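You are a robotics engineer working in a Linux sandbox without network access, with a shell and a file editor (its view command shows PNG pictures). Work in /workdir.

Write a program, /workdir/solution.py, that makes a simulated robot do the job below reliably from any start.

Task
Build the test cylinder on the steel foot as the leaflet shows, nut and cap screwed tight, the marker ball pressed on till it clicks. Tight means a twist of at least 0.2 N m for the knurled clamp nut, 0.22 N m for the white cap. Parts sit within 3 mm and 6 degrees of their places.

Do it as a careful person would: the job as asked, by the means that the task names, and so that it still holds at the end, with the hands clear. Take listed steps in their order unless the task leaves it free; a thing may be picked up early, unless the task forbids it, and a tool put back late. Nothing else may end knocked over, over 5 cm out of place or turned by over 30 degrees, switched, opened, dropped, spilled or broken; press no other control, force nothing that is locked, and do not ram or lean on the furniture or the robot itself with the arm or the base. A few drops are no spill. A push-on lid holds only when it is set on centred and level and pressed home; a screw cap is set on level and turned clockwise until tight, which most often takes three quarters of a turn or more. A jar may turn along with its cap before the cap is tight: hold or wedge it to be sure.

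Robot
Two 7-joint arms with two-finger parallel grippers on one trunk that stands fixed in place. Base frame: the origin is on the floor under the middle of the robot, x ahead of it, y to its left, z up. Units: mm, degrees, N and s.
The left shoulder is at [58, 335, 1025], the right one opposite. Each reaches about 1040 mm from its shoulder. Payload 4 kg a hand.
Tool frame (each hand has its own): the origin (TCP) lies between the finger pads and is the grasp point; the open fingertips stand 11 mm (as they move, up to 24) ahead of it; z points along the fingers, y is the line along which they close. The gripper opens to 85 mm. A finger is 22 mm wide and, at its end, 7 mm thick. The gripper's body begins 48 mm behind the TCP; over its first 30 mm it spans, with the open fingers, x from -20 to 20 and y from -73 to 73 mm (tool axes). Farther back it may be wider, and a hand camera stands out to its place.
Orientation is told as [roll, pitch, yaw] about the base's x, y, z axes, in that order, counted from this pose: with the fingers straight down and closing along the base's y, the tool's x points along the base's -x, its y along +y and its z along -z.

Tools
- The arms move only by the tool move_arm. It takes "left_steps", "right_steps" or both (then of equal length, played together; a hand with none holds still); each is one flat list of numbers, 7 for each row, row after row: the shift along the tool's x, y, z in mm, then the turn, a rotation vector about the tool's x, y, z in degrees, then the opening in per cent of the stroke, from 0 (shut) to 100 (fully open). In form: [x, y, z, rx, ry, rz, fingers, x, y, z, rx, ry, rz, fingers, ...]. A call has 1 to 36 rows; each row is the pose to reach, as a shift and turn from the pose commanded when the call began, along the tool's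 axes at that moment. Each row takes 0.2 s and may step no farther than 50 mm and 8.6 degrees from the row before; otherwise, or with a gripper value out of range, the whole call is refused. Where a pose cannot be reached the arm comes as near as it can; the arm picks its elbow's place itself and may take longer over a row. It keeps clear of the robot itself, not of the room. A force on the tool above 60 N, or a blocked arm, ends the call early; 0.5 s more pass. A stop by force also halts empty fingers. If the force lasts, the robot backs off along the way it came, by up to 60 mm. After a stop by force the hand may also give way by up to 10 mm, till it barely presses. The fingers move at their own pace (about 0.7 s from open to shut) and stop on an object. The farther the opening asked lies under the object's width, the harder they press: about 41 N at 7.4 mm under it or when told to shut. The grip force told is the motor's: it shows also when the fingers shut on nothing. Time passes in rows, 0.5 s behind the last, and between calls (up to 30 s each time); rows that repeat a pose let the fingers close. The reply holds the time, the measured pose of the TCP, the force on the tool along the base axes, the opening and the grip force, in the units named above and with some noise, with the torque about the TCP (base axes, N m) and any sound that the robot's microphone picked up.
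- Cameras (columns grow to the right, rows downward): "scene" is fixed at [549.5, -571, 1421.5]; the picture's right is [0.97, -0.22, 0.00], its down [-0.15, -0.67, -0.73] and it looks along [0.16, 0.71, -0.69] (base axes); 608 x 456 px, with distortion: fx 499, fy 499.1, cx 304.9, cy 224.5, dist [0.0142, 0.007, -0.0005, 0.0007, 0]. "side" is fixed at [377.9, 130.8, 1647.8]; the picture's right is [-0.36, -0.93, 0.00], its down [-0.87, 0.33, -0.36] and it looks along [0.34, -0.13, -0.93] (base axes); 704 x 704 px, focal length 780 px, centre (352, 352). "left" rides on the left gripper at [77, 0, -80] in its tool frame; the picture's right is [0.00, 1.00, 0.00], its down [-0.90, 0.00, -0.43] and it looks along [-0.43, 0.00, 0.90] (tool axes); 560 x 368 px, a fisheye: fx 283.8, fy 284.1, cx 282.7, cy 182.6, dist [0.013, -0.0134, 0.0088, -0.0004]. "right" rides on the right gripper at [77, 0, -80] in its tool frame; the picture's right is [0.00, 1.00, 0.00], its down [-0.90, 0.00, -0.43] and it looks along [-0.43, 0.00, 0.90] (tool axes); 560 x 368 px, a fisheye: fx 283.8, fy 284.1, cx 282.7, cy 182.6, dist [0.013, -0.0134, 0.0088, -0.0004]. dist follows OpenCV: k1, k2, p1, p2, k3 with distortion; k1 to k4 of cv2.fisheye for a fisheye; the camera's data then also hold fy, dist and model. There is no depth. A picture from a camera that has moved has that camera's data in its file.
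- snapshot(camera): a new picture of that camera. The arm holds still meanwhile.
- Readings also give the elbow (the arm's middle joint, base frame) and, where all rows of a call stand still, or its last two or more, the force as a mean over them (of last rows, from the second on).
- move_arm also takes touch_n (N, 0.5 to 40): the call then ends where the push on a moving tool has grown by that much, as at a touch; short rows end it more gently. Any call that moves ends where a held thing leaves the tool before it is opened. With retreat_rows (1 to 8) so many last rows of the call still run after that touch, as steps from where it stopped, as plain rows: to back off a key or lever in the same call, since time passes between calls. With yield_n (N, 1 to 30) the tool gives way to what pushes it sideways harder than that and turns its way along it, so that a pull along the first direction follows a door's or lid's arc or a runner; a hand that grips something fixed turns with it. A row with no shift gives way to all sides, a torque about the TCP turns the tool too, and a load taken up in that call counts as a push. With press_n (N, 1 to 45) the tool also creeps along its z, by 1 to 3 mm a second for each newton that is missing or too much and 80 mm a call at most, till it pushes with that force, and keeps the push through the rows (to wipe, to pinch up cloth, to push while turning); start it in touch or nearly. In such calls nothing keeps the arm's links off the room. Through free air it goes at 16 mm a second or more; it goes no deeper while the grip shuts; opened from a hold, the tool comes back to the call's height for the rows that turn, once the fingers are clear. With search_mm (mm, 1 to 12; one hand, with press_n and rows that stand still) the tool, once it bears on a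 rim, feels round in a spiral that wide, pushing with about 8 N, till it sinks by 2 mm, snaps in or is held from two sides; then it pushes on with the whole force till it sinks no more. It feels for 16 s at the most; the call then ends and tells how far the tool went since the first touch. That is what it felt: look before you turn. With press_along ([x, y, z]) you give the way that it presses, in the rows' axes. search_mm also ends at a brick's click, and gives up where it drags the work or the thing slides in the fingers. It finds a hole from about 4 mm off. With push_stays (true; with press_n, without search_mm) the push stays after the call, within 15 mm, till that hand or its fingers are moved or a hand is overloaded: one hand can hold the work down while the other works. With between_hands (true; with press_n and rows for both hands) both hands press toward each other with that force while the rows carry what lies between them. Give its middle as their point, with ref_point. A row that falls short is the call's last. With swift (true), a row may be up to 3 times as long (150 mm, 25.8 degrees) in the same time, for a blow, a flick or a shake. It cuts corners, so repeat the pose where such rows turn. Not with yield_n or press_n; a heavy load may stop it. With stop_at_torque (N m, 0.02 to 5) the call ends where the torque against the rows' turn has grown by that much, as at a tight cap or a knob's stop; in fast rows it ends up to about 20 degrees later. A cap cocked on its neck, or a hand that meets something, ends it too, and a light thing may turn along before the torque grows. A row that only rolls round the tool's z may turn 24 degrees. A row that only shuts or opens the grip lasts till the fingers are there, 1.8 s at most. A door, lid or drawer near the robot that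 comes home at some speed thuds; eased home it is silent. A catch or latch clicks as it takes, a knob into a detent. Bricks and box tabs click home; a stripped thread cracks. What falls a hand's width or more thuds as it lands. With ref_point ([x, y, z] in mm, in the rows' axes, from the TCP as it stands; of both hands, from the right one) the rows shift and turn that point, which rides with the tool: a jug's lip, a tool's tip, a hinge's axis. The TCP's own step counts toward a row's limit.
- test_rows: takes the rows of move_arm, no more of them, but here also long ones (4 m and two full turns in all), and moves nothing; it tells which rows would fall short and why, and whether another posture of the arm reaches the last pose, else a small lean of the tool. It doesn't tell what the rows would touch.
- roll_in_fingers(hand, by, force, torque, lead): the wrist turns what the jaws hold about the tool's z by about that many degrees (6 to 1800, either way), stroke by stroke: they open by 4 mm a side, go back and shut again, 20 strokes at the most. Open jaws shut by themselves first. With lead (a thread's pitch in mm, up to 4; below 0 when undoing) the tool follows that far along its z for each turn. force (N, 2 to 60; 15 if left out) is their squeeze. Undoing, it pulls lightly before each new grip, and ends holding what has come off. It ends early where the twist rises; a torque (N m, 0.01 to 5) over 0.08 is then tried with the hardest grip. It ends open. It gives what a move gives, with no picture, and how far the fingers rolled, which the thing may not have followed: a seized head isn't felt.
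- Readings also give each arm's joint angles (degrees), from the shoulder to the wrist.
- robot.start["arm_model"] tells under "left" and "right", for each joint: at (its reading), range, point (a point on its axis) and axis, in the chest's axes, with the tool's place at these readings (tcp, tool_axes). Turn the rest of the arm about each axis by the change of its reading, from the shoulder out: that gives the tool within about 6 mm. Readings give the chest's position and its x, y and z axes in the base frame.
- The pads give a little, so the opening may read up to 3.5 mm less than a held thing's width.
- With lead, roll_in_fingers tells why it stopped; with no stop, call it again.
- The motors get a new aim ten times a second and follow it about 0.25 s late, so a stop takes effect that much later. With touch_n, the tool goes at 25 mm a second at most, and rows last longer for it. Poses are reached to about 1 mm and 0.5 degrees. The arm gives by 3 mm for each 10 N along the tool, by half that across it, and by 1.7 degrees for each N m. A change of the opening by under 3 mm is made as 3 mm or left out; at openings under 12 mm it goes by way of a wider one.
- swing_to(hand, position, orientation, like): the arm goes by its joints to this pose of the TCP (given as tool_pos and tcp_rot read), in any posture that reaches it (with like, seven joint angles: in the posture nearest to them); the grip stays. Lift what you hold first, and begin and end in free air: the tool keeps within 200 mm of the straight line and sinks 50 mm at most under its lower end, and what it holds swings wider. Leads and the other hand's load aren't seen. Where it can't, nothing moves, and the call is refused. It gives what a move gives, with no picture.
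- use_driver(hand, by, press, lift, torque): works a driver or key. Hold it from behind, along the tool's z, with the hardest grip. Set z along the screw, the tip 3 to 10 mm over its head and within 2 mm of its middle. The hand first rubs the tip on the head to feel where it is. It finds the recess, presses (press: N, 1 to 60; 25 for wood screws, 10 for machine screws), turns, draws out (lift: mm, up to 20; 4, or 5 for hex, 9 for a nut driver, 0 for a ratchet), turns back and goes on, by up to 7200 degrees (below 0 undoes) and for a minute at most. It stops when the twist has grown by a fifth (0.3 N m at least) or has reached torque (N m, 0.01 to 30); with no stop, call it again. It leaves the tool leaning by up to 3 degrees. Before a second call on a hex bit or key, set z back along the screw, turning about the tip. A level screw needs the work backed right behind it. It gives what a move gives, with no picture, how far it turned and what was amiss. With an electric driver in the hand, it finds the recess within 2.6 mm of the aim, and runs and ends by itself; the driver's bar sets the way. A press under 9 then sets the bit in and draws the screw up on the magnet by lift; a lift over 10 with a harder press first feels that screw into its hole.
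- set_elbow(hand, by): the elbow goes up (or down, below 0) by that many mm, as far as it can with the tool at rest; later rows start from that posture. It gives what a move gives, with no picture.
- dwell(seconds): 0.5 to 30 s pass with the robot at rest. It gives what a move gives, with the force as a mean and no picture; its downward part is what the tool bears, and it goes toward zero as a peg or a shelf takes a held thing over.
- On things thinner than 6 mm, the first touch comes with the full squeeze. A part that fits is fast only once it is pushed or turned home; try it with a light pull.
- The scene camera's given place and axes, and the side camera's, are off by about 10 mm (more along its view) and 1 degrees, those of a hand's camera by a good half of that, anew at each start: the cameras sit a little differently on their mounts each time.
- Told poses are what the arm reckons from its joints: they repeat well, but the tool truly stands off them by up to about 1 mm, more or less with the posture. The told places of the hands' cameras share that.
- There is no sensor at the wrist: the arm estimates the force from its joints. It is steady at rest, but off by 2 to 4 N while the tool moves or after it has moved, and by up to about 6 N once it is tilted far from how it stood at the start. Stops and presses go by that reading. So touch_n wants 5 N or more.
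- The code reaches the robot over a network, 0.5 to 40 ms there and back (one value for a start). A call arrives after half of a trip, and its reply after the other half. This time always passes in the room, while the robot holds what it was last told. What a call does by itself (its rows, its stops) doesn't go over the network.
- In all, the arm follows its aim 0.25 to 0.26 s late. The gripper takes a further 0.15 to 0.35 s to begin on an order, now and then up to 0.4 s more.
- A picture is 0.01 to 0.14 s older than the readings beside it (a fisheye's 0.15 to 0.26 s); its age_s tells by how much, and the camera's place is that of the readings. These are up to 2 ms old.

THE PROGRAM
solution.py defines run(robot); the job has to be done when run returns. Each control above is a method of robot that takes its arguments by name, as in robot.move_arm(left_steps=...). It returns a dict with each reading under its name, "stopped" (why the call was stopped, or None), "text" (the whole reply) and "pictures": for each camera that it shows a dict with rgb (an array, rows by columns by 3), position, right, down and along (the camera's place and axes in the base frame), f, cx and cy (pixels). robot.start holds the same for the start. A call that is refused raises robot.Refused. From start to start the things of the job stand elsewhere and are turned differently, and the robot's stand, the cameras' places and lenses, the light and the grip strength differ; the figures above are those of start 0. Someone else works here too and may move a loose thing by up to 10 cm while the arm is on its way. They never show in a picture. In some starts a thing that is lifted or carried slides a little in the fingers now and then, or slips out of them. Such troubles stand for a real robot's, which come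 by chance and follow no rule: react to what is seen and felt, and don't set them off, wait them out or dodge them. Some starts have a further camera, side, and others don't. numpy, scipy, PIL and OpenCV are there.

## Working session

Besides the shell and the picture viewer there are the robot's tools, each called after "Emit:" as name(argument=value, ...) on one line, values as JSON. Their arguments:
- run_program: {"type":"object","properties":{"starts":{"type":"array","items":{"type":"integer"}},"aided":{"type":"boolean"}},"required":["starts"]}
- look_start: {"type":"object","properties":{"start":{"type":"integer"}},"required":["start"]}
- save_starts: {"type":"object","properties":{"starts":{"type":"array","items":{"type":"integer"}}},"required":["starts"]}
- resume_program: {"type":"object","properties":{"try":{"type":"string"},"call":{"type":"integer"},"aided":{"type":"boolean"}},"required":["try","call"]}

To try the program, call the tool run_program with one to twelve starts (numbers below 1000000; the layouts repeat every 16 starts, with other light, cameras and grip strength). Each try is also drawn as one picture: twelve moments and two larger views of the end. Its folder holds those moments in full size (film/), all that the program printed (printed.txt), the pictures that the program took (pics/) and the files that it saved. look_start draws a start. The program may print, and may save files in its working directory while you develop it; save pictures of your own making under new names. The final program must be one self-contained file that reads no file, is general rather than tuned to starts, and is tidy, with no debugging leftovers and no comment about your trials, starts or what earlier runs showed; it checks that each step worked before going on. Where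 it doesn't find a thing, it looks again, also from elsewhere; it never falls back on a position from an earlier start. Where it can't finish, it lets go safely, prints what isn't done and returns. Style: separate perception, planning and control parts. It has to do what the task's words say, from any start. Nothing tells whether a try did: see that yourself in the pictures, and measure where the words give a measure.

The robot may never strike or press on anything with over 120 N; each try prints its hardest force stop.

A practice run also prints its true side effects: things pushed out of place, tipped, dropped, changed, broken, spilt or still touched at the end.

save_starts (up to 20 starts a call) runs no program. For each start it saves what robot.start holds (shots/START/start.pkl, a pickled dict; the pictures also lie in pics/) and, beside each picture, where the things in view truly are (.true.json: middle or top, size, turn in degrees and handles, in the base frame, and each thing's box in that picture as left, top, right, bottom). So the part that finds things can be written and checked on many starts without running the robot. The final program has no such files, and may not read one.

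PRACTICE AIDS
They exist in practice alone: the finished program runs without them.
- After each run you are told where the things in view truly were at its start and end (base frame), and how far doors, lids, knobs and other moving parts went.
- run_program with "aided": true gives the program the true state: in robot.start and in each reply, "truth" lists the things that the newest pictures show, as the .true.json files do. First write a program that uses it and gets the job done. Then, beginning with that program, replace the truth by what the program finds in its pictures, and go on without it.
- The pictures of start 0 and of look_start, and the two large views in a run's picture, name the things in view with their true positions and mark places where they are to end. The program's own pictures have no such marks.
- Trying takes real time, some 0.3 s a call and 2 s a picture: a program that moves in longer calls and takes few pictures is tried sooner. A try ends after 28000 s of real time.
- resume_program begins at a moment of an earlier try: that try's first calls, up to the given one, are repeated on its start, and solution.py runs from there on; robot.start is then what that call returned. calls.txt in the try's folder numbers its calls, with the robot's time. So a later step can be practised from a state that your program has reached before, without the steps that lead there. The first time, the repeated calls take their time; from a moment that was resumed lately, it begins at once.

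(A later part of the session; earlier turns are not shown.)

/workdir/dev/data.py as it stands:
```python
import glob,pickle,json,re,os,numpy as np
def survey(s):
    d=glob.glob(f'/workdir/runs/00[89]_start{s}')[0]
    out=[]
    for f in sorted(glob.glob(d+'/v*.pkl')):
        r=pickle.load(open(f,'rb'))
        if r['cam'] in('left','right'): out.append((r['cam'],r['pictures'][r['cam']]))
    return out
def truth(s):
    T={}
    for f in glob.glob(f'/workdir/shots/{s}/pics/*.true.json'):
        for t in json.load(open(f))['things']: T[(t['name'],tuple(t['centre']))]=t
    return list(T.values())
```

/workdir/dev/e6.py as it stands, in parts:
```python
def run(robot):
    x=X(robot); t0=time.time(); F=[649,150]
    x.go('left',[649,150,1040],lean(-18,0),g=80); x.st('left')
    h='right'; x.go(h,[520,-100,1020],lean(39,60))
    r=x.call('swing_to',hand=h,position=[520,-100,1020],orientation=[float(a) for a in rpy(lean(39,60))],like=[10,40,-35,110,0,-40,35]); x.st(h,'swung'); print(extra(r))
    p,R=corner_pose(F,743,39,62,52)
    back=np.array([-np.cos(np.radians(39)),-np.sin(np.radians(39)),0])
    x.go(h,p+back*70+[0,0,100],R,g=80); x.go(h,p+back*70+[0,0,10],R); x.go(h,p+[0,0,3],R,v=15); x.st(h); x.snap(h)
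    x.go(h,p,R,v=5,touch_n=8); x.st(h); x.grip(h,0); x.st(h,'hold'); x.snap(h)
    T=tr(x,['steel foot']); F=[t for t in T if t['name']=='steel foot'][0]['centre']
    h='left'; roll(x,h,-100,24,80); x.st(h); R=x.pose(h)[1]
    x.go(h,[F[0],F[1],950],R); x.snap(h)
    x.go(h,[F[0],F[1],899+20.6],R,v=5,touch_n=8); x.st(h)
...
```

View /tmp/a.png

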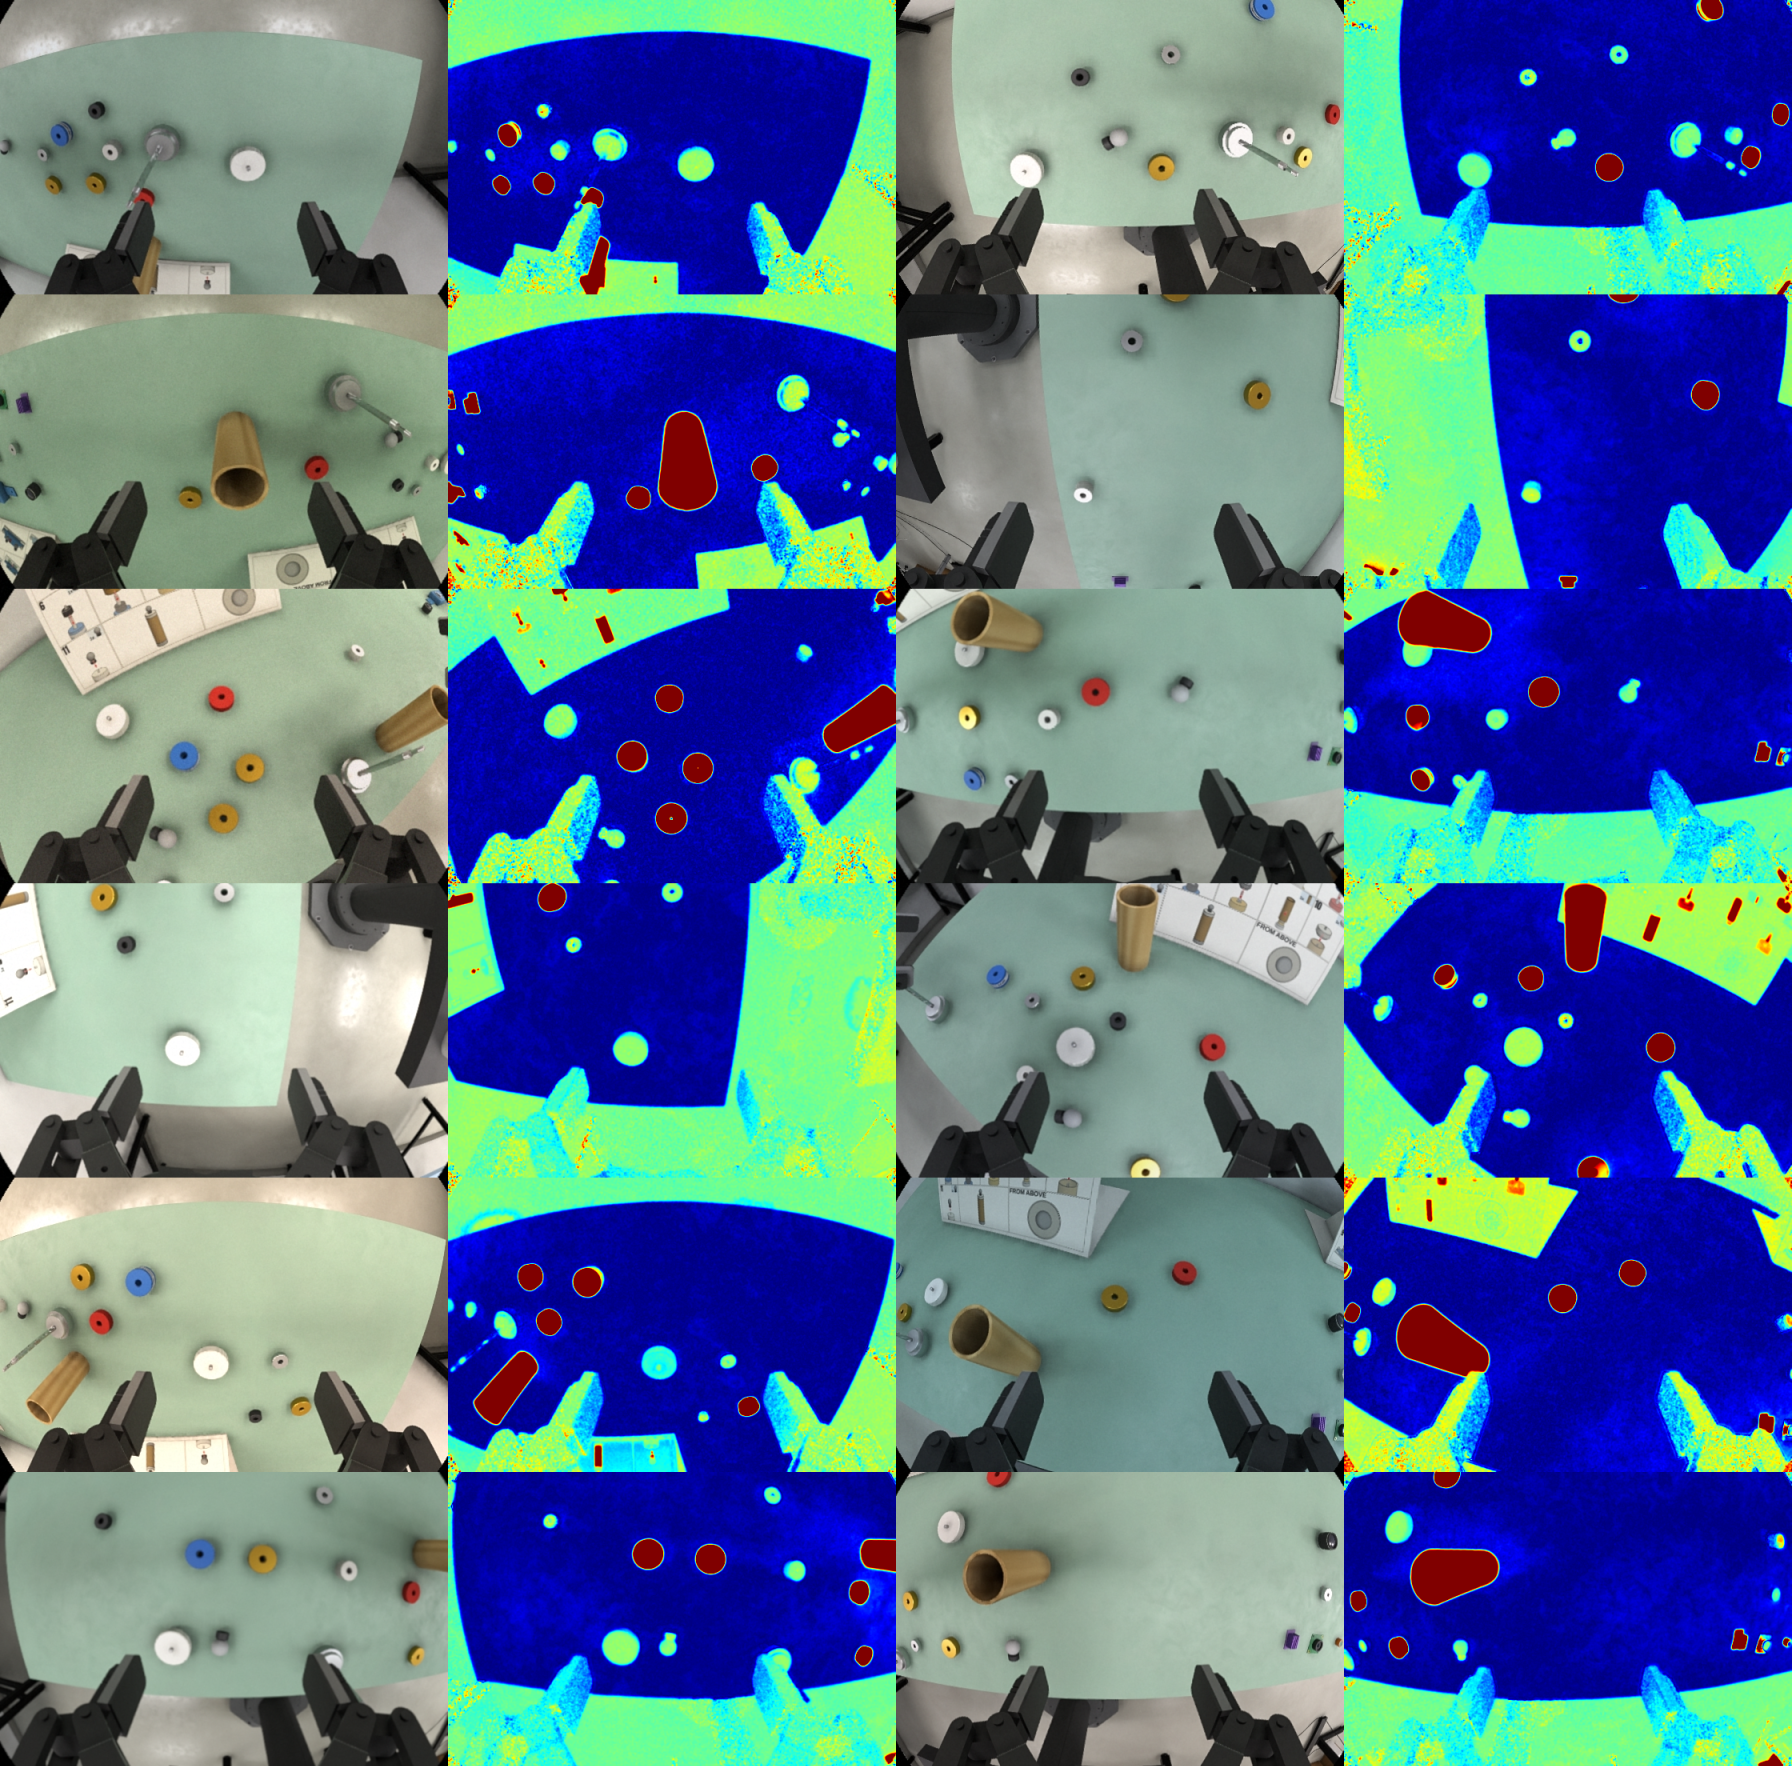

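```bash
mkdir -p /workdir/src; cd /workdir/src; cat > a_head.py <<'E'
"""Builds the test cylinder on its steel foot.

The file has four parts: the kit's and the hand's geometry, perception (pictures to poses),
planning (poses to grasps and ways) and control (the arms, and the steps of the job).
Lengths are in mm and angles in degrees, in the robot's base frame unless said otherwise.
"""
from dataclasses import dataclass, field

import cv2
import numpy as np
from scipy.optimize import least_squares, linear_sum_assignment
from scipy.spatial.transform import Rotation

# ======================================================================================
# Geometry
# ======================================================================================

UP = np.array([0.0, 0.0, 1.0])
SIDES = {"left": 1, "right": -1}
NOMINAL_TABLE = 740.0           # only seeds the calibration, which measures the table's height


def unit(v):
    return np.asarray(v, float) / np.linalg.norm(v)


def level(heading):
    """The level unit vector with this heading."""
    return np.array([np.cos(np.radians(heading)), np.sin(np.radians(heading)), 0.0])


def heading_of(v):
    return float(np.degrees(np.arctan2(v[1], v[0])))


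def wrap(angle):
    return (angle + 180.0) % 360.0 - 180.0


def turn(rotvec):
    return Rotation.from_rotvec(rotvec, degrees=True).as_matrix()


def rotvec_of(matrix):
    return Rotation.from_matrix(matrix).as_rotvec(degrees=True)


def angle_between(a, b):
    return float(np.degrees(np.arctan2(np.linalg.norm(np.cross(a, b)), np.dot(a, b))))


def lean(heading, tilt):
    """Tool axes with the fingers `tilt` off straight down toward `heading`, the camera on top."""
    c, s = np.cos(np.radians(tilt)), np.sin(np.radians(tilt))
    x, z = c * level(heading) + s * UP, s * level(heading) - c * UP
    return np.column_stack([x, np.cross(z, x), z])


def axes_about(axis):
    """Some right-handed axes whose z is `axis`."""
    x = unit(np.cross([0.0, 1.0, 0.0] if abs(axis[1]) < 0.9 else UP, axis))
    return np.column_stack([x, np.cross(axis, x), axis])


@dataclass(frozen=True)
class Pose:
    """A place and a set of axes (the columns of `axes`)."""
    place: np.ndarray
    axes: np.ndarray

    def to_base(self, points):
        return np.asarray(points, float) @ self.axes.T + self.place

    def to_own(self, points):
        return (np.asarray(points, float) - self.place) @ self.axes

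    def shifted(self, by):
        return Pose(self.place + by, self.axes)

    def times(self, other):
        return Pose(self.to_base(other.place), self.axes @ other.axes)

    def inverse(self):
        return Pose(-self.place @ self.axes, self.axes.T)


def standing(x, y, z):
    """The pose of an upright part. A part's z is its axis, its origin the middle of its underside."""
    return Pose(np.array([x, y, z], float), np.eye(3))


@dataclass(frozen=True)
class Shape:
    """A solid of revolution: cylinders (radius, bottom, top), a bore and a sphere (radius, centre)."""
    tiers: tuple
    bore: float = 0.0
    sphere: tuple = ()

    @property
    def radius(self):
        return max([tier[0] for tier in self.tiers] + list(self.sphere[:1]))

    @property
    def height(self):
        return max([tier[2] for tier in self.tiers] + [sum(self.sphere)])

    def raised(self, by):
        return tuple((r, low + by, high + by) for r, low, high in self.tiers)


@dataclass(frozen=True)
class Kind:
    name: str
    shape: Shape
    hue: str                    # the colour class of its pixels
    shade: tuple                # its top's brightness over the table's: least, most
    grip_height: float = 2.0    # where the low corner of the pads takes it


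def ring(diameter, height):
    return Shape(((diameter / 2, 0.0, height),), bore=4.5)


ANY_SHADE = (0.0, 9.0)
FOOT = Kind("steel foot", Shape(((26.0, 0.0, 18.0), (21.5, 18.0, 26.0), (4.0, 26.0, 132.0), (2.5, 132.0, 153.0))),
            "plain", (0.6, 9.0))
BRASS = Kind("brass weight", ring(38, 15), "yellow", ANY_SHADE)
WHITE = Kind("white spacer", ring(28, 20), "plain", (1.1, 9.0))
RED = Kind("red damper", ring(38, 14), "red", ANY_SHADE)
BLUE = Kind("blue logger", ring(38, 20), "blue", ANY_SHADE)
BLACK = Kind("black spacer", ring(24, 15), "plain", (0.0, 0.55))
NUT = Kind("knurled clamp nut", Shape(((9.0, 0.0, 5.0), (13.0, 5.0, 15.0)), bore=4.2), "plain", (0.6, 9.0))
SLEEVE = Kind("wooden sleeve", Shape(((26.0, 0.0, 136.0),), bore=22.0), "yellow", ANY_SHADE, 108.0)
CAP = Kind("white cap", Shape(((21.5, 0.0, 7.0), (26.0, 7.0, 22.0), (3.0, 22.0, 30.0))), "plain", (1.1, 9.0), 8.0)
BALL = Kind("marker ball", Shape(((8.0, 0.0, 13.0),), sphere=(12.5, 22.5)), "plain", (0.6, 1.3))
KINDS = (FOOT, BRASS, WHITE, RED, BLUE, BLACK, NUT, SLEEVE, CAP, BALL)

# The leaflet's order. The foot comes first, as the part that all others go on.
LEAFLET = (FOOT, BRASS, WHITE, RED, BLUE, BLACK, BRASS, NUT, SLEEVE, CAP, BALL)


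def fingertip(width):
    """How far the fingertips stand ahead of the TCP at this opening; the fingers swing on an arc."""
    return 24.2 - 57.15 * (1 - np.sqrt(1 - ((width / 2 - 6) / 57.15) ** 2))


def finger_boxes(width):
    """Both fingers as boxes (x range, y range, z range) in the tool frame."""
    tip, y = fingertip(width), width / 2
    return [box for s in (1, -1) for box in (
        ((-11, 11), (s * y, s * (y + 8)), (tip - 20, tip)),
        ((-13, 13), (s * y, s * (y + 16)), (tip - 40, tip - 20)),
        ((-20, 20), (s * y, s * (y + 32)), (-70, tip - 40)))]


def box_surface(box, step):
    grid = np.stack(np.meshgrid(*[np.linspace(a, b, int(abs(b - a) / step) + 2) for a, b in box],
                                indexing="ij"), -1)
    outer = np.ones(grid.shape[:3], bool)
    outer[1:-1, 1:-1, 1:-1] = False
    return grid[outer]


E
cat > b_view.py <<'E'
# ======================================================================================
# Perception
# ======================================================================================

TABLE_RGB = np.array([136.0, 160.0, 143.0])     # pictures are balanced so that the table has this colour
NO_CORRECTION = Pose(np.zeros(3), np.eye(3))


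class View:
    """A hand camera's picture, with the place of the camera and of the hand."""

    def __init__(self, picture, side, tool, width, correction=NO_CORRECTION):
        self.side, self.tool, self.width = side, tool, width
        axes = np.column_stack([picture["right"], picture["down"], picture["along"]])
        self.told = Pose(np.array(picture["position"], float), Rotation.from_matrix(axes).as_matrix())
        self.focal = np.array([picture["f"], picture["fy"]])
        self.centre = np.array([picture["cx"], picture["cy"]])
        self.lens = np.array(picture["dist"], float)
        self.size = np.array(picture["rgb"].shape[1::-1])
        self.correct(correction)
        self._classify(cv2.GaussianBlur(picture["rgb"].astype(np.float32), (0, 0), 0.6))

    def correct(self, correction):
        """Takes in how the camera truly sits, and masks the fingers accordingly."""
        self.camera = self.told.times(correction)
        margin = 6.0 if correction is NO_CORRECTION else 1.5
        self.hidden = np.zeros(self.size[::-1], np.uint8)
        for box in finger_boxes(self.width):
            grown = [(min(a) - margin, max(a) + margin) for a in box]
            pixels = self.project(self.tool.to_base(box_surface(grown, 12)))
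            cv2.fillConvexPoly(self.hidden, cv2.convexHull(np.round(pixels).astype(np.int32)), 1)

    def _bend(self, angle):
        return angle * (1 + sum(k * angle ** (2 * i + 2) for i, k in enumerate(self.lens)))

    def project(self, points, camera=None):
        q = (camera or self.camera).to_own(points)
        r = np.maximum(np.hypot(q[..., 0], q[..., 1]), 1e-9)
        return q[..., :2] * (self._bend(np.arctan2(r, q[..., 2])) / r)[..., None] * self.focal + self.centre

    def on_level(self, pixels, z):
        """Where the rays through these pixels meet the level `z`; far away if they don't."""
        q = (np.asarray(pixels, float) - self.centre) / self.focal
        r = np.maximum(np.linalg.norm(q, axis=-1, keepdims=True), 1e-9)
        angle = r.copy()
        for _ in range(3):
            angle -= self._bend(angle) - r
        rays = np.concatenate([q / r * np.sin(angle), np.cos(angle)], -1) @ self.camera.axes.T
        return self.camera.place + rays * (z - self.camera.place[2]) / np.minimum(rays[..., 2:], -1e-3)

    def shows(self, pixels, border=2):
        """Which of these pixels lie in the picture and clear of the fingers."""
        inside = np.all((pixels >= border) & (pixels < self.size - 1 - border), axis=-1)
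        return inside & (self.at(self.hidden, pixels) == 0)

    def at(self, layer, pixels):
        index = np.clip(np.round(pixels), 0, self.size - 1).astype(int)
        return layer[index[..., 1], index[..., 0]]

    def _classify(self, rgb):
        """Balances the colours on the table and sorts the pixels into colour classes."""
        def chroma(image):
            log = np.log(image + 8)
            return log[..., 1] - (log[..., 0] + log[..., 2]) / 2, log[..., 0] - log[..., 2]

        green, warm = chroma(rgb)
        lit = (rgb[..., 1] > 60) & (rgb.max(-1) < 253) & (self.hidden == 0) & (abs(warm) < 0.5) & (green < 0.3)
        table = lit & (green > np.percentile(green[lit], 88) - 0.04) if lit.any() else ~lit
        self.rgb = rgb * (TABLE_RGB / np.median(rgb[table], axis=0)).astype(np.float32)
        green, warm = chroma(self.rgb)
        green, warm = green - chroma(TABLE_RGB)[0], warm - chroma(TABLE_RGB)[1]
        table = (np.hypot(green, warm / 2) < 0.06) & (self.rgb[..., 1] > 70)
        weight = cv2.blur(table.astype(np.float32), (61, 61)) + 1e-3
        around = (cv2.blur(self.rgb[..., 1] * table, (61, 61)) + 1e-3 * TABLE_RGB[1]) / weight
        self.shade = (self.rgb.mean(-1) / around).astype(np.float32)
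        self.table = table & (self.shade > 0.5)
        red, blue = (warm > 0.4) & (green < -0.33), (warm < -0.3) & (self.shade > 0.25)
        yellow = (warm > 0.3) & ~red
        self.hues = {"red": red, "blue": blue, "yellow": yellow, "plain": ~(self.table | red | blue | yellow)}


# ---------- outlines of solids, and their fit to a picture's edges ----------

def circle(radius, z, count):
    """Points on a circle about the z axis, and their tangents."""
    a = np.arange(count) * 2 * np.pi / count
    return (np.column_stack([radius * np.cos(a), radius * np.sin(a), np.full(count, z)]),
            np.column_stack([-np.sin(a), np.cos(a), np.zeros(count)]))


def hidden_by(shape, points, eye):
    """Which points the solid hides from the eye, all in the solid's frame."""
    ray = eye - points
    hidden = np.zeros(len(points), bool)
    rise = np.where(abs(ray[:, 2]) < 1e-6, 1e-6, ray[:, 2])
    nearest = -(points[:, :2] * ray[:, :2]).sum(1) / np.maximum((ray[:, :2] ** 2).sum(1), 1e-9)
    for radius, low, high in shape.tiers:
        t = np.sort([(low + 0.1 - points[:, 2]) / rise, (high - 0.1 - points[:, 2]) / rise], axis=0).clip(0, 1)
        closest = points[:, :2] + ray[:, :2] * nearest.clip(t[0], t[1])[:, None]
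        hidden |= (t[1] > t[0]) & (np.linalg.norm(closest, axis=1) < radius - 0.1)
    if shape.sphere:
        offset = shape.sphere[1] * UP - points
        t = ((offset * ray).sum(1) / (ray ** 2).sum(1)).clip(0, 1)
        hidden |= np.linalg.norm(offset - ray * t[:, None], axis=1) < shape.sphere[0] - 0.1
    return hidden


def outline(shape, eye):
    """Points on the edges of a solid that the eye sees, and their tangents, in the solid's frame."""
    pieces = []
    away, toward = np.hypot(eye[0], eye[1]), np.arctan2(eye[1], eye[0])
    for radius, low, high in shape.tiers:
        pieces += [circle(radius, z, int(12 + 2 * radius)) for z in (low, high)]
        heights = np.arange(low + 1.5, high - 1, 4.0)
        for sign in (1, -1) if away > 1.2 * radius else ():
            a = toward + sign * np.arccos(radius / away)
            line = radius * np.array([np.cos(a), np.sin(a), 0]) + heights[:, None] * UP
            pieces.append((line, np.tile(UP, (len(line), 1))))
    if shape.bore:
        pieces.append(circle(shape.bore, shape.height if eye[2] > 0 else 0.0, int(12 + 2 * shape.bore)))
    if shape.sphere:
        radius, centre = shape.sphere[0], shape.sphere[1] * UP
        sine = radius / np.linalg.norm(eye - centre)
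        points, tangents = circle(radius * np.sqrt(1 - sine ** 2), radius * sine, 44)
        axes = axes_about(unit(eye - centre))
        pieces.append((points @ axes.T + centre, tangents @ axes.T))
    points, tangents = map(np.vstack, zip(*pieces))
    seen = ~hidden_by(shape, points, eye)
    return points[seen], tangents[seen]


def freedom(shifts=(), turns=(), about=np.zeros(3)):
    """The ways in which a pose may be wrong: shifts and turns (about a point), each as long as is likely."""
    rows = [(*shift, 0, 0, 0) for shift in shifts]
    rows += [(*np.cross(about, np.radians(axis)), *axis) for axis in turns]
    return np.array(rows, float)


def moved(pose, twist):
    return Pose(turn(twist[3:]) @ pose.place + twist[:3], turn(twist[3:]) @ pose.axes)


SLIDE = freedom([(10, 0, 0), (0, 10, 0)])


@dataclass
class Fit:
    pose: Pose
    support: float      # the share of the seen outline that lies on an edge
    seen: float         # the share of the outline that the picture shows


def edge_profiles(view, shape, pose, reach, blockers):
    """The picture's edge strength across the outline, at offsets of up to `reach` pixels."""
    points, tangents = outline(shape, pose.to_own(view.camera.place))
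    pixels = view.project(pose.to_base(points))
    along = view.project(pose.to_base(points + 0.1 * tangents)) - pixels
    normals = along[:, ::-1] * (1, -1) / np.maximum(np.linalg.norm(along, axis=1, keepdims=True), 1e-9)
    shown = view.shows(pixels)
    for other, its_pose in blockers:
        shown &= ~hidden_by(other, its_pose.to_own(pose.to_base(points)), its_pose.to_own(view.camera.place))
    if shown.sum() < 8:
        return None
    points, pixels, normals = points[shown], pixels[shown], normals[shown]
    offsets = np.arange(-reach - 1, reach + 1.01, 0.25)
    grid = (pixels[:, None] + offsets[:, None] * normals[:, None]).astype(np.float32)
    colours = cv2.remap(view.rgb, grid, None, cv2.INTER_CUBIC, borderMode=cv2.BORDER_REPLICATE)
    strength = np.linalg.norm(colours[:, 4:] - colours[:, :-4], axis=2)
    return points, normals, offsets[2:-2], strength, shown.mean()


def fit_outline(view, shape, pose, ways=SLIDE, reach=5.0, blockers=()):
    """Moves a solid, in the given ways, till its outline lies on the picture's edges."""
    start, amounts, support, seen = pose, np.zeros(len(ways)), 0.0, 0.0
    for stage, width in enumerate((reach, 2.0, 1.5, 1.5)):
        profiles = edge_profiles(view, shape, pose, width, blockers)
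        if profiles is None:
            return Fit(pose, 0.0, 0.0)
        points, normals, offsets, strength, seen = profiles
        pixels = view.project(pose.to_base(points))
        slopes = np.column_stack([((view.project(moved(pose, 0.01 * way).to_base(points)) - pixels)
                                   * normals).sum(1) / 0.01 for way in ways])
        if stage == 0:
            steps = np.arange(-reach, reach + 0.01, 0.5)
            shifts = np.stack(np.meshgrid(steps, steps), -1).reshape(-1, 2)
            index = np.round((shifts @ normals.T - offsets[0]) * 4).clip(0, len(offsets) - 1).astype(int)
            votes = (strength / (strength + 25))[np.arange(len(points)), index].sum(1)
            misses, weights = normals @ shifts[votes.argmax()], np.ones(len(points))
        else:
            before, here, after = strength[:, :-2], strength[:, 1:-1], strength[:, 2:]
            peaks = (here >= before) & (here > after)
            worth = peaks * here / (here + 25) * np.exp(-0.5 * (offsets[1:-1] / width) ** 2)
            best = np.arange(len(points)), worth.argmax(1)
            curve = np.minimum(before[best] - 2 * here[best] + after[best], -1e-6)
            misses = offsets[1:-1][best[1]] + (0.125 * (before[best] - after[best]) / curve).clip(-0.2, 0.2)
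            weights = peaks[best] * here[best] ** 2 / (here[best] ** 2 + 15 ** 2)
            support = float(np.mean(peaks[best] * (here[best] > 8) * (abs(misses) < 1.0)))
        step = np.zeros(len(ways))
        for _ in range(4):
            trust = weights / (1 + ((misses - slopes @ step) / 0.7) ** 2) / 1.5 ** 2 if stage else weights
            step = np.linalg.solve((slopes.T * trust) @ slopes + np.eye(len(ways)),
                                   (slopes.T * trust) @ misses - amounts)
        amounts += step
        pose = moved(start, amounts @ ways)
    return Fit(pose, support, seen)


E
cat > /workdir/dev/dv.py <<'E'
import sys,glob,importlib,types; sys.path.insert(0,'/workdir/dev')
from data import *
import cv2
src=''.join(open(f).read() for f in sorted(glob.glob('/workdir/src/[a-z]_*.py')))
open('/tmp/sol.py','w').write(src); sys.path.insert(0,'/tmp')
from sol import *
import sol
np.set_printoptions(precision=2,suppress=True,linewidth=200)
KN={k.name:k for k in KINDS}
CAMR=np.column_stack([[0,1,0],unit([-.9029,0,-.4298]),unit([-.4298,0,.9029])])
def mkview(h,p,w=85,corr=NO_CORRECTION):
    R=Rotation.from_matrix(np.column_stack([p['right'],p['down'],p['along']])).as_matrix()@CAMR.T
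    return View(p,h,Pose(np.array(p['position'])-R@[77,0,-80],R),w,corr)
def crop(v,shape,pose,S=200,mark=True,half=None):
    pts,_=outline(shape,pose.to_own(v.camera.place)); px=v.project(pose.to_base(pts))
    c=(px.max(0)+px.min(0))/2; half=half or (px.max(0)-px.min(0)).max()/2+6; k=S/2/half
    M=np.array([[k,0,S/2-k*c[0]],[0,k,S/2-k*c[1]]])
    im=cv2.warpAffine(v.rgb.clip(0,255).astype(np.uint8),M,(S,S),flags=cv2.INTER_CUBIC)[...,::-1].copy()
    if mark:
        for q in px@M[:,:2].T+M[:,2]: cv2.circle(im,tuple(np.round(q*8).astype(int)),6,(255,0,255),-1,cv2.LINE_AA,3)
    return im
def sheet(ims,cols,f='/tmp/a.png'):
    ims=list(ims)+[ims[0]*0]*(-len(ims)%cols)
    cv2.imwrite(f,np.vstack([np.hstack(ims[i:i+cols]) for i in range(0,len(ims),cols)]))
def label(im,t): cv2.putText(im,t,(2,12),0,.4,(0,255,255)); return im
E
cat > /tmp/t1.py <<'E'
import sys; sys.path.insert(0,'/workdir/dev')
from dv import *
import time
ims=[]
for s,k in [(0,0),(1,4),(12,7),(10,0),(6,8),(8,2)]:
    t=time.time(); v=mkview(*survey(s)[k]); print(time.time()-t)
    im=np.zeros((*v.table.shape,3),np.uint8); im[v.table]=(0,90,0)
    for n,c in dict(red=(0,0,255),blue=(255,0,0),yellow=(0,220,220),plain=(200,200,200)).items(): im[v.hues[n]]=c
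    a=v.rgb.clip(0,255).astype(np.uint8)[...,::-1].copy(); cv2.drawContours(a,cv2.findContours(v.hidden,0,1)[0],-1,(255,0,255))
    ims+=[a,im]
sheet(ims,4)
E
python3 /tmp/t1.py
```

```text
0.031744956970214844
0.034130096435546875
0.029775619506835938
0.031244993209838867
0.030393362045288086
0.02823328971862793
```

View /tmp/a.png

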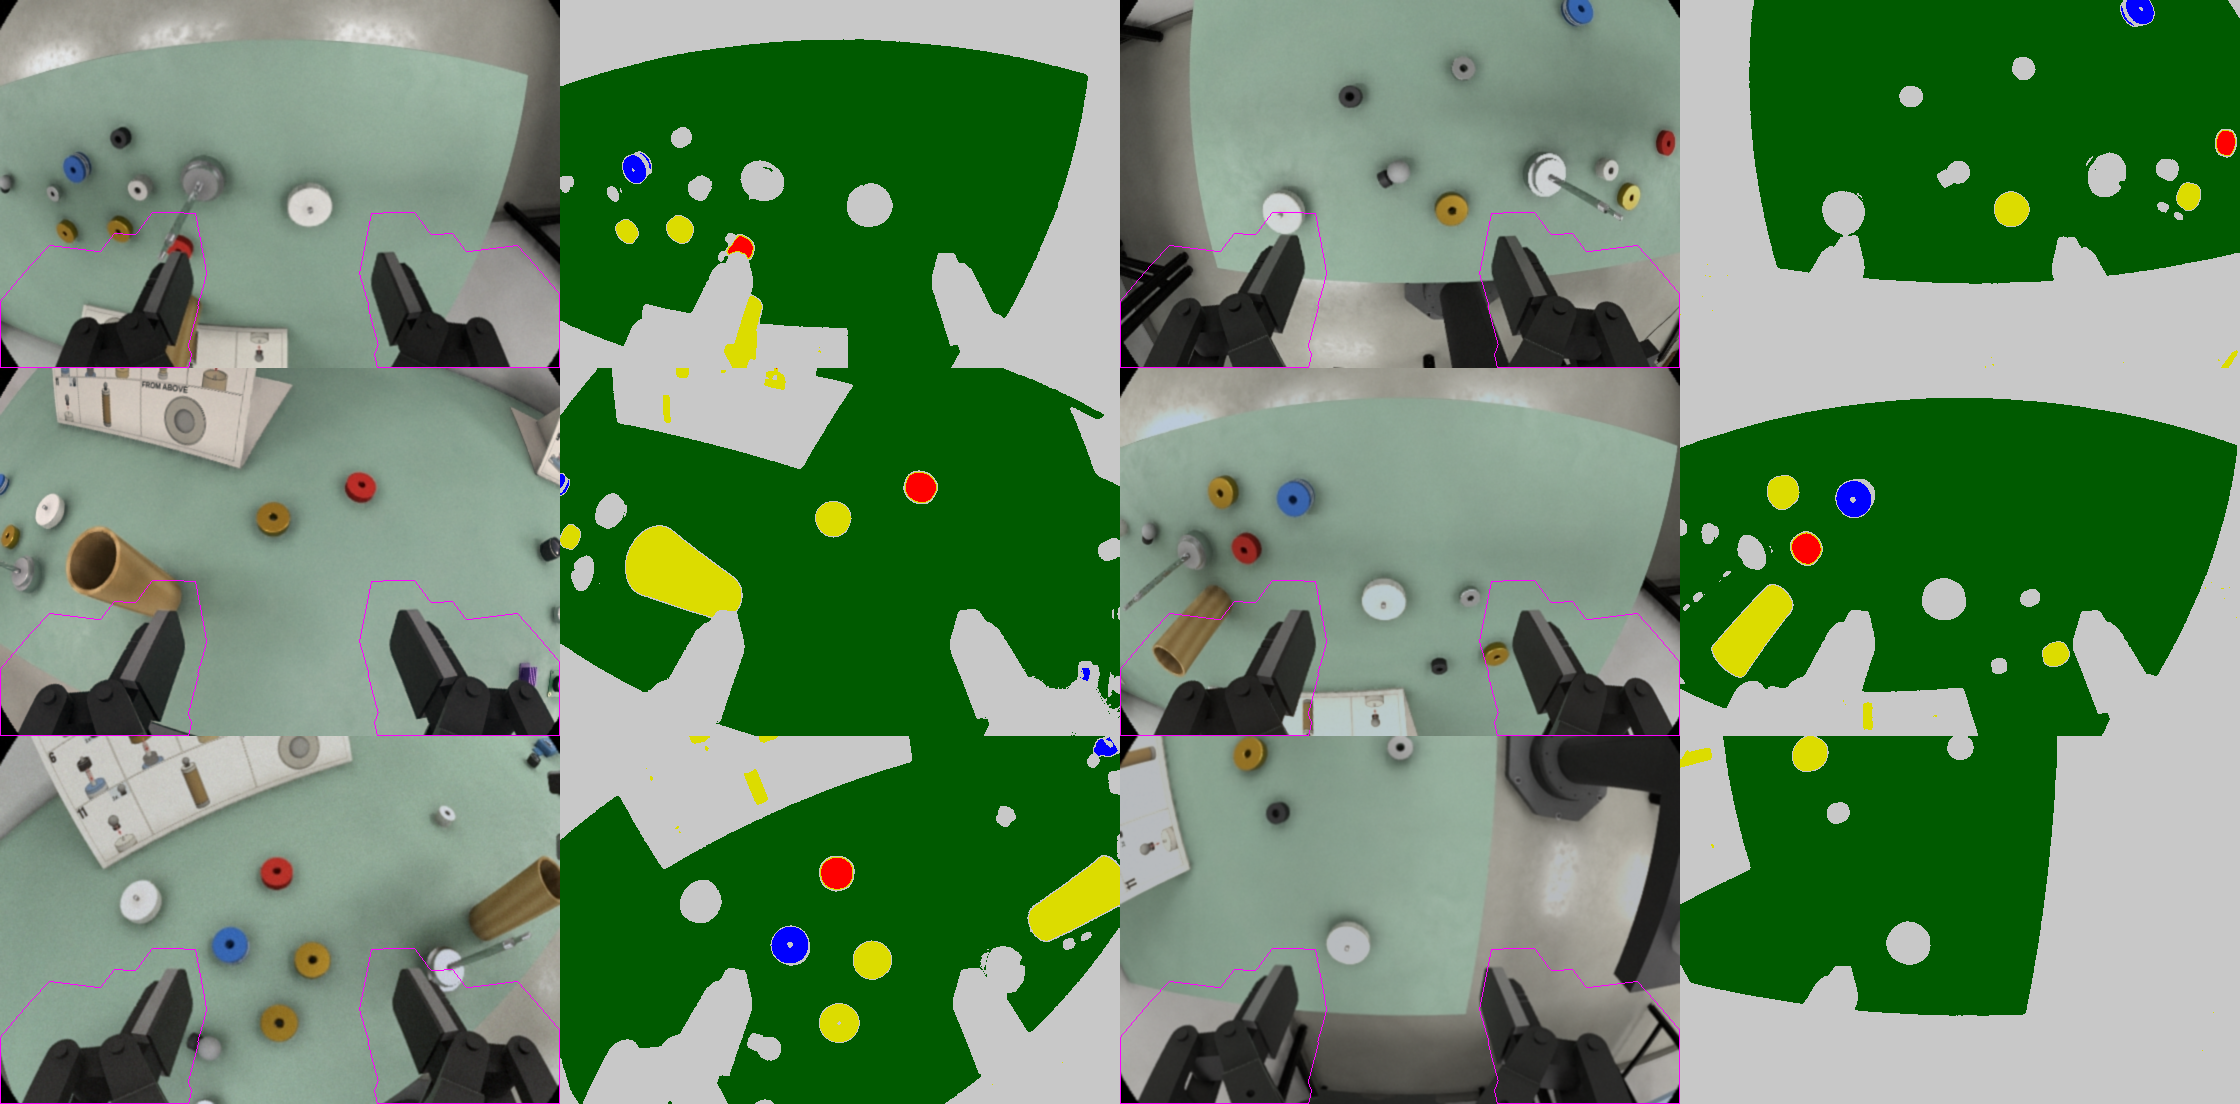

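```bash
cd /workdir/src; sed -i 's/margin = 6.0 if correction/margin = 3.0 if correction/' b_view.py; cat > c_spot.py <<'E'
# ---------- finding and naming the parts ----------

def resting(kind, x, y, table, heading=None):
    """A part with its middle over (x, y): upright, or lying with its axis along `heading`."""
    if heading is None:
        return standing(x, y, table)
    shape = kind.shape
    if shape.sphere:            # it lies on the sphere and on the socket's mouth
        radius, centre = shape.sphere
        axis = unit(level(heading) + np.tan(np.radians(BALL_SLANT)) * UP)
        return Pose(np.array([x, y, table + radius]) - centre * axis, axes_about(axis))
    axis = level(heading)
    return Pose(np.array([x, y, table + shape.radius]) - shape.height / 2 * axis, axes_about(axis))


def middle(kind, pose):
    return pose.to_base((kind.shape.sphere[1] if kind.shape.sphere else kind.shape.height / 2) * UP)


def is_upright(pose):
    return pose.axes[2, 2] > 0.9


def table_ways(kind, pose):
    """How a part at rest on the table may differ from this pose."""
    if is_upright(pose):
        return SLIDE
    return freedom([(10, 0, 0), (0, 10, 0)], [20 * UP], middle(kind, pose))


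def hull_of(pixels):
    return cv2.convexHull(np.asarray(pixels, np.float32))


def centroid(hull):
    moments = cv2.moments(hull)
    return np.array([moments["m10"], moments["m01"]]) / max(moments["m00"], 1e-6)


def silhouette(view, kind, pose):
    """The convex outline of a part. A rod mirrors the table, so it is left out."""
    points = [circle(r, z, 20)[0] for r, low, high in kind.shape.tiers if r > 5 for z in (low, high)]
    if kind.shape.sphere:
        points.append(outline(Shape((), sphere=kind.shape.sphere), pose.to_own(view.camera.place))[0])
    return hull_of(view.project(pose.to_base(np.vstack(points))))


def blobs(view, table):
    """The patches of one colour class that could be a part, as (class, convex outline)."""
    for hue, mask in view.hues.items():
        mask = cv2.morphologyEx(mask.astype(np.uint8), cv2.MORPH_OPEN, np.ones((3, 3), np.uint8))
        if hue == "blue":       # bridges the logger's label
            mask = cv2.morphologyEx(mask, cv2.MORPH_CLOSE, np.ones((7, 7), np.uint8))
        for contour in cv2.findContours(mask, cv2.RETR_LIST, cv2.CHAIN_APPROX_NONE)[0]:
            pixels = contour[:, 0]
            if cv2.contourArea(contour, True) > -60 or pixels.min() < 1 or np.any(pixels.max(0) > view.size - 2):
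                continue
            hull = hull_of(pixels)
            distance = np.linalg.norm(view.on_level(centroid(hull), table) - view.camera.place)
            if distance < 600 and cv2.contourArea(hull) < (170 * view.focal[0] / distance) ** 2:
                yield hue, hull


def lay_on_blob(view, kind, hull, table, heading):
    """The resting pose in which a part covers a blob best, and their overlap."""
    height = min(kind.shape.height, 2 * kind.shape.radius) / 2 if heading is not None or kind is FOOT \
        else kind.shape.height / 2
    aim = view.on_level(centroid(hull), table + height)
    xy = aim[:2]
    for _ in range(3):
        pose = resting(kind, *xy, table, heading)
        model = silhouette(view, kind, pose)
        xy = xy + (aim - view.on_level(centroid(model), table + height))[:2]
    areas = cv2.contourArea(hull), cv2.contourArea(model)
    shared = min(cv2.intersectConvexConvex(hull, model)[0], *areas)
    return pose, shared / (sum(areas) - shared)


def shade_at(view, pose, points):
    return float(np.median(view.at(view.shade, view.project(pose.to_base(points)))))


E
sed -i 's/^KINDS = /BALL_SLANT = 8.0                # how far the axis of the lying ball rises from its socket\nKINDS = /' a_head.py
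sed -i 's/    pieces = \[\]$/    pieces = []/' b_view.py
cat > /tmp/t2.py <<'E'
import sys; sys.path.insert(0,'/workdir/dev')
from dv import *
import time
rows=[]
for s in range(16):
    T=truth(s)
    for k,(h,p) in enumerate(survey(s)):
        v=mkview(h,p)
        for hue,hull in blobs(v,740):
            c=v.on_level(centroid(hull),755)
            cand=[]
            for t in T:
                if t['name'] in KN and KN[t['name']].hue==hue:
                    kd=KN[t['name']]
                    pose,iou=lay_on_blob(v,kd,hull,740,t['yaw']+180 if kd is BALL else None)
                    d=np.linalg.norm(middle(kd,pose)[:2]-t['centre'][:2])
                    if d<22: cand.append((iou,kd,pose,d))
            if cand:
                iou,kd,pose,d=max(cand,key=lambda a:a[0])
                if iou<.4: continue
                f=fit_outline(v,kd.shape,pose,table_ways(kd,pose),3)
                rows.append((s,k,kd.name,iou,f.support,f.seen,d,f.pose,np.linalg.norm(pose.place-v.camera.place)))
pickle.dump(rows,open('/tmp/rows.pkl','wb'))
for n in KN:
    r=np.array([x[3:7] for x in rows if x[2]==n]); print(n,len(r),'iou',np.percentile(r[:,0],[5,25,50,90]),'sup',np.percentile(r[:,1],[5,25,50,90]),'d',np.percentile(r[:,3],[50,95]))
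ims=[]
for n in KN:
    R=sorted([x for x in rows if x[2]==n and x[5]>.9],key=lambda x:x[8])
    for i in (0,3,8,20,35):
        x=R[min(i,len(R)-1)]; v=mkview(*survey(x[0])[x[1]])
        ims+=[label(crop(v,KN[n].shape,x[7],180,False),f'{x[0]} {x[1]}'),label(crop(v,KN[n].shape,x[7],180),'%.2f %.2f'%x[3:5])]
sheet(ims,10)
E
time python3 /tmp/t2.py
```

```text
steel foot 97 iou [0.63 0.7  0.79 0.94] sup [0.52 0.66 0.76 0.89] d [ 7.09 18.35]
brass weight 241 iou [0.78 0.9  0.94 0.97] sup [0.67 0.9  0.98 1.  ] d [ 6.72 16.94]
white spacer 108 iou [0.84 0.88 0.91 0.95] sup [0.7  0.8  0.86 0.96] d [ 7.08 14.72]
red damper 121 iou [0.75 0.8  0.84 0.92] sup [0.59 0.89 0.98 1.  ] d [ 7.54 19.1 ]
blue logger 105 iou [0.61 0.68 0.76 0.92] sup [0.76 0.92 0.95 0.99] d [ 7.39 16.76]
black spacer 96 iou [0.73 0.79 0.84 0.91] sup [0.81 0.93 0.96 0.99] d [ 5.91 16.56]
knurled clamp nut 122 iou [0.5  0.61 0.72 0.88] sup [0.02 0.75 0.84 0.94] d [ 7.48 17.64]
wooden sleeve 63 iou [0.73 0.92 0.94 0.98] sup [0.38 0.54 0.69 0.92] d [ 7.24 17.44]
white cap 93 iou [0.89 0.94 0.96 0.98] sup [0.7  0.88 0.93 0.99] d [ 6.47 15.13]
marker ball 113 iou [0.8  0.88 0.92 0.96] sup [0.56 0.71 0.78 0.89] d [ 8.1 16.1]
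real	0m12.404s
user	0m12.024s
sys	0m0.627s
```

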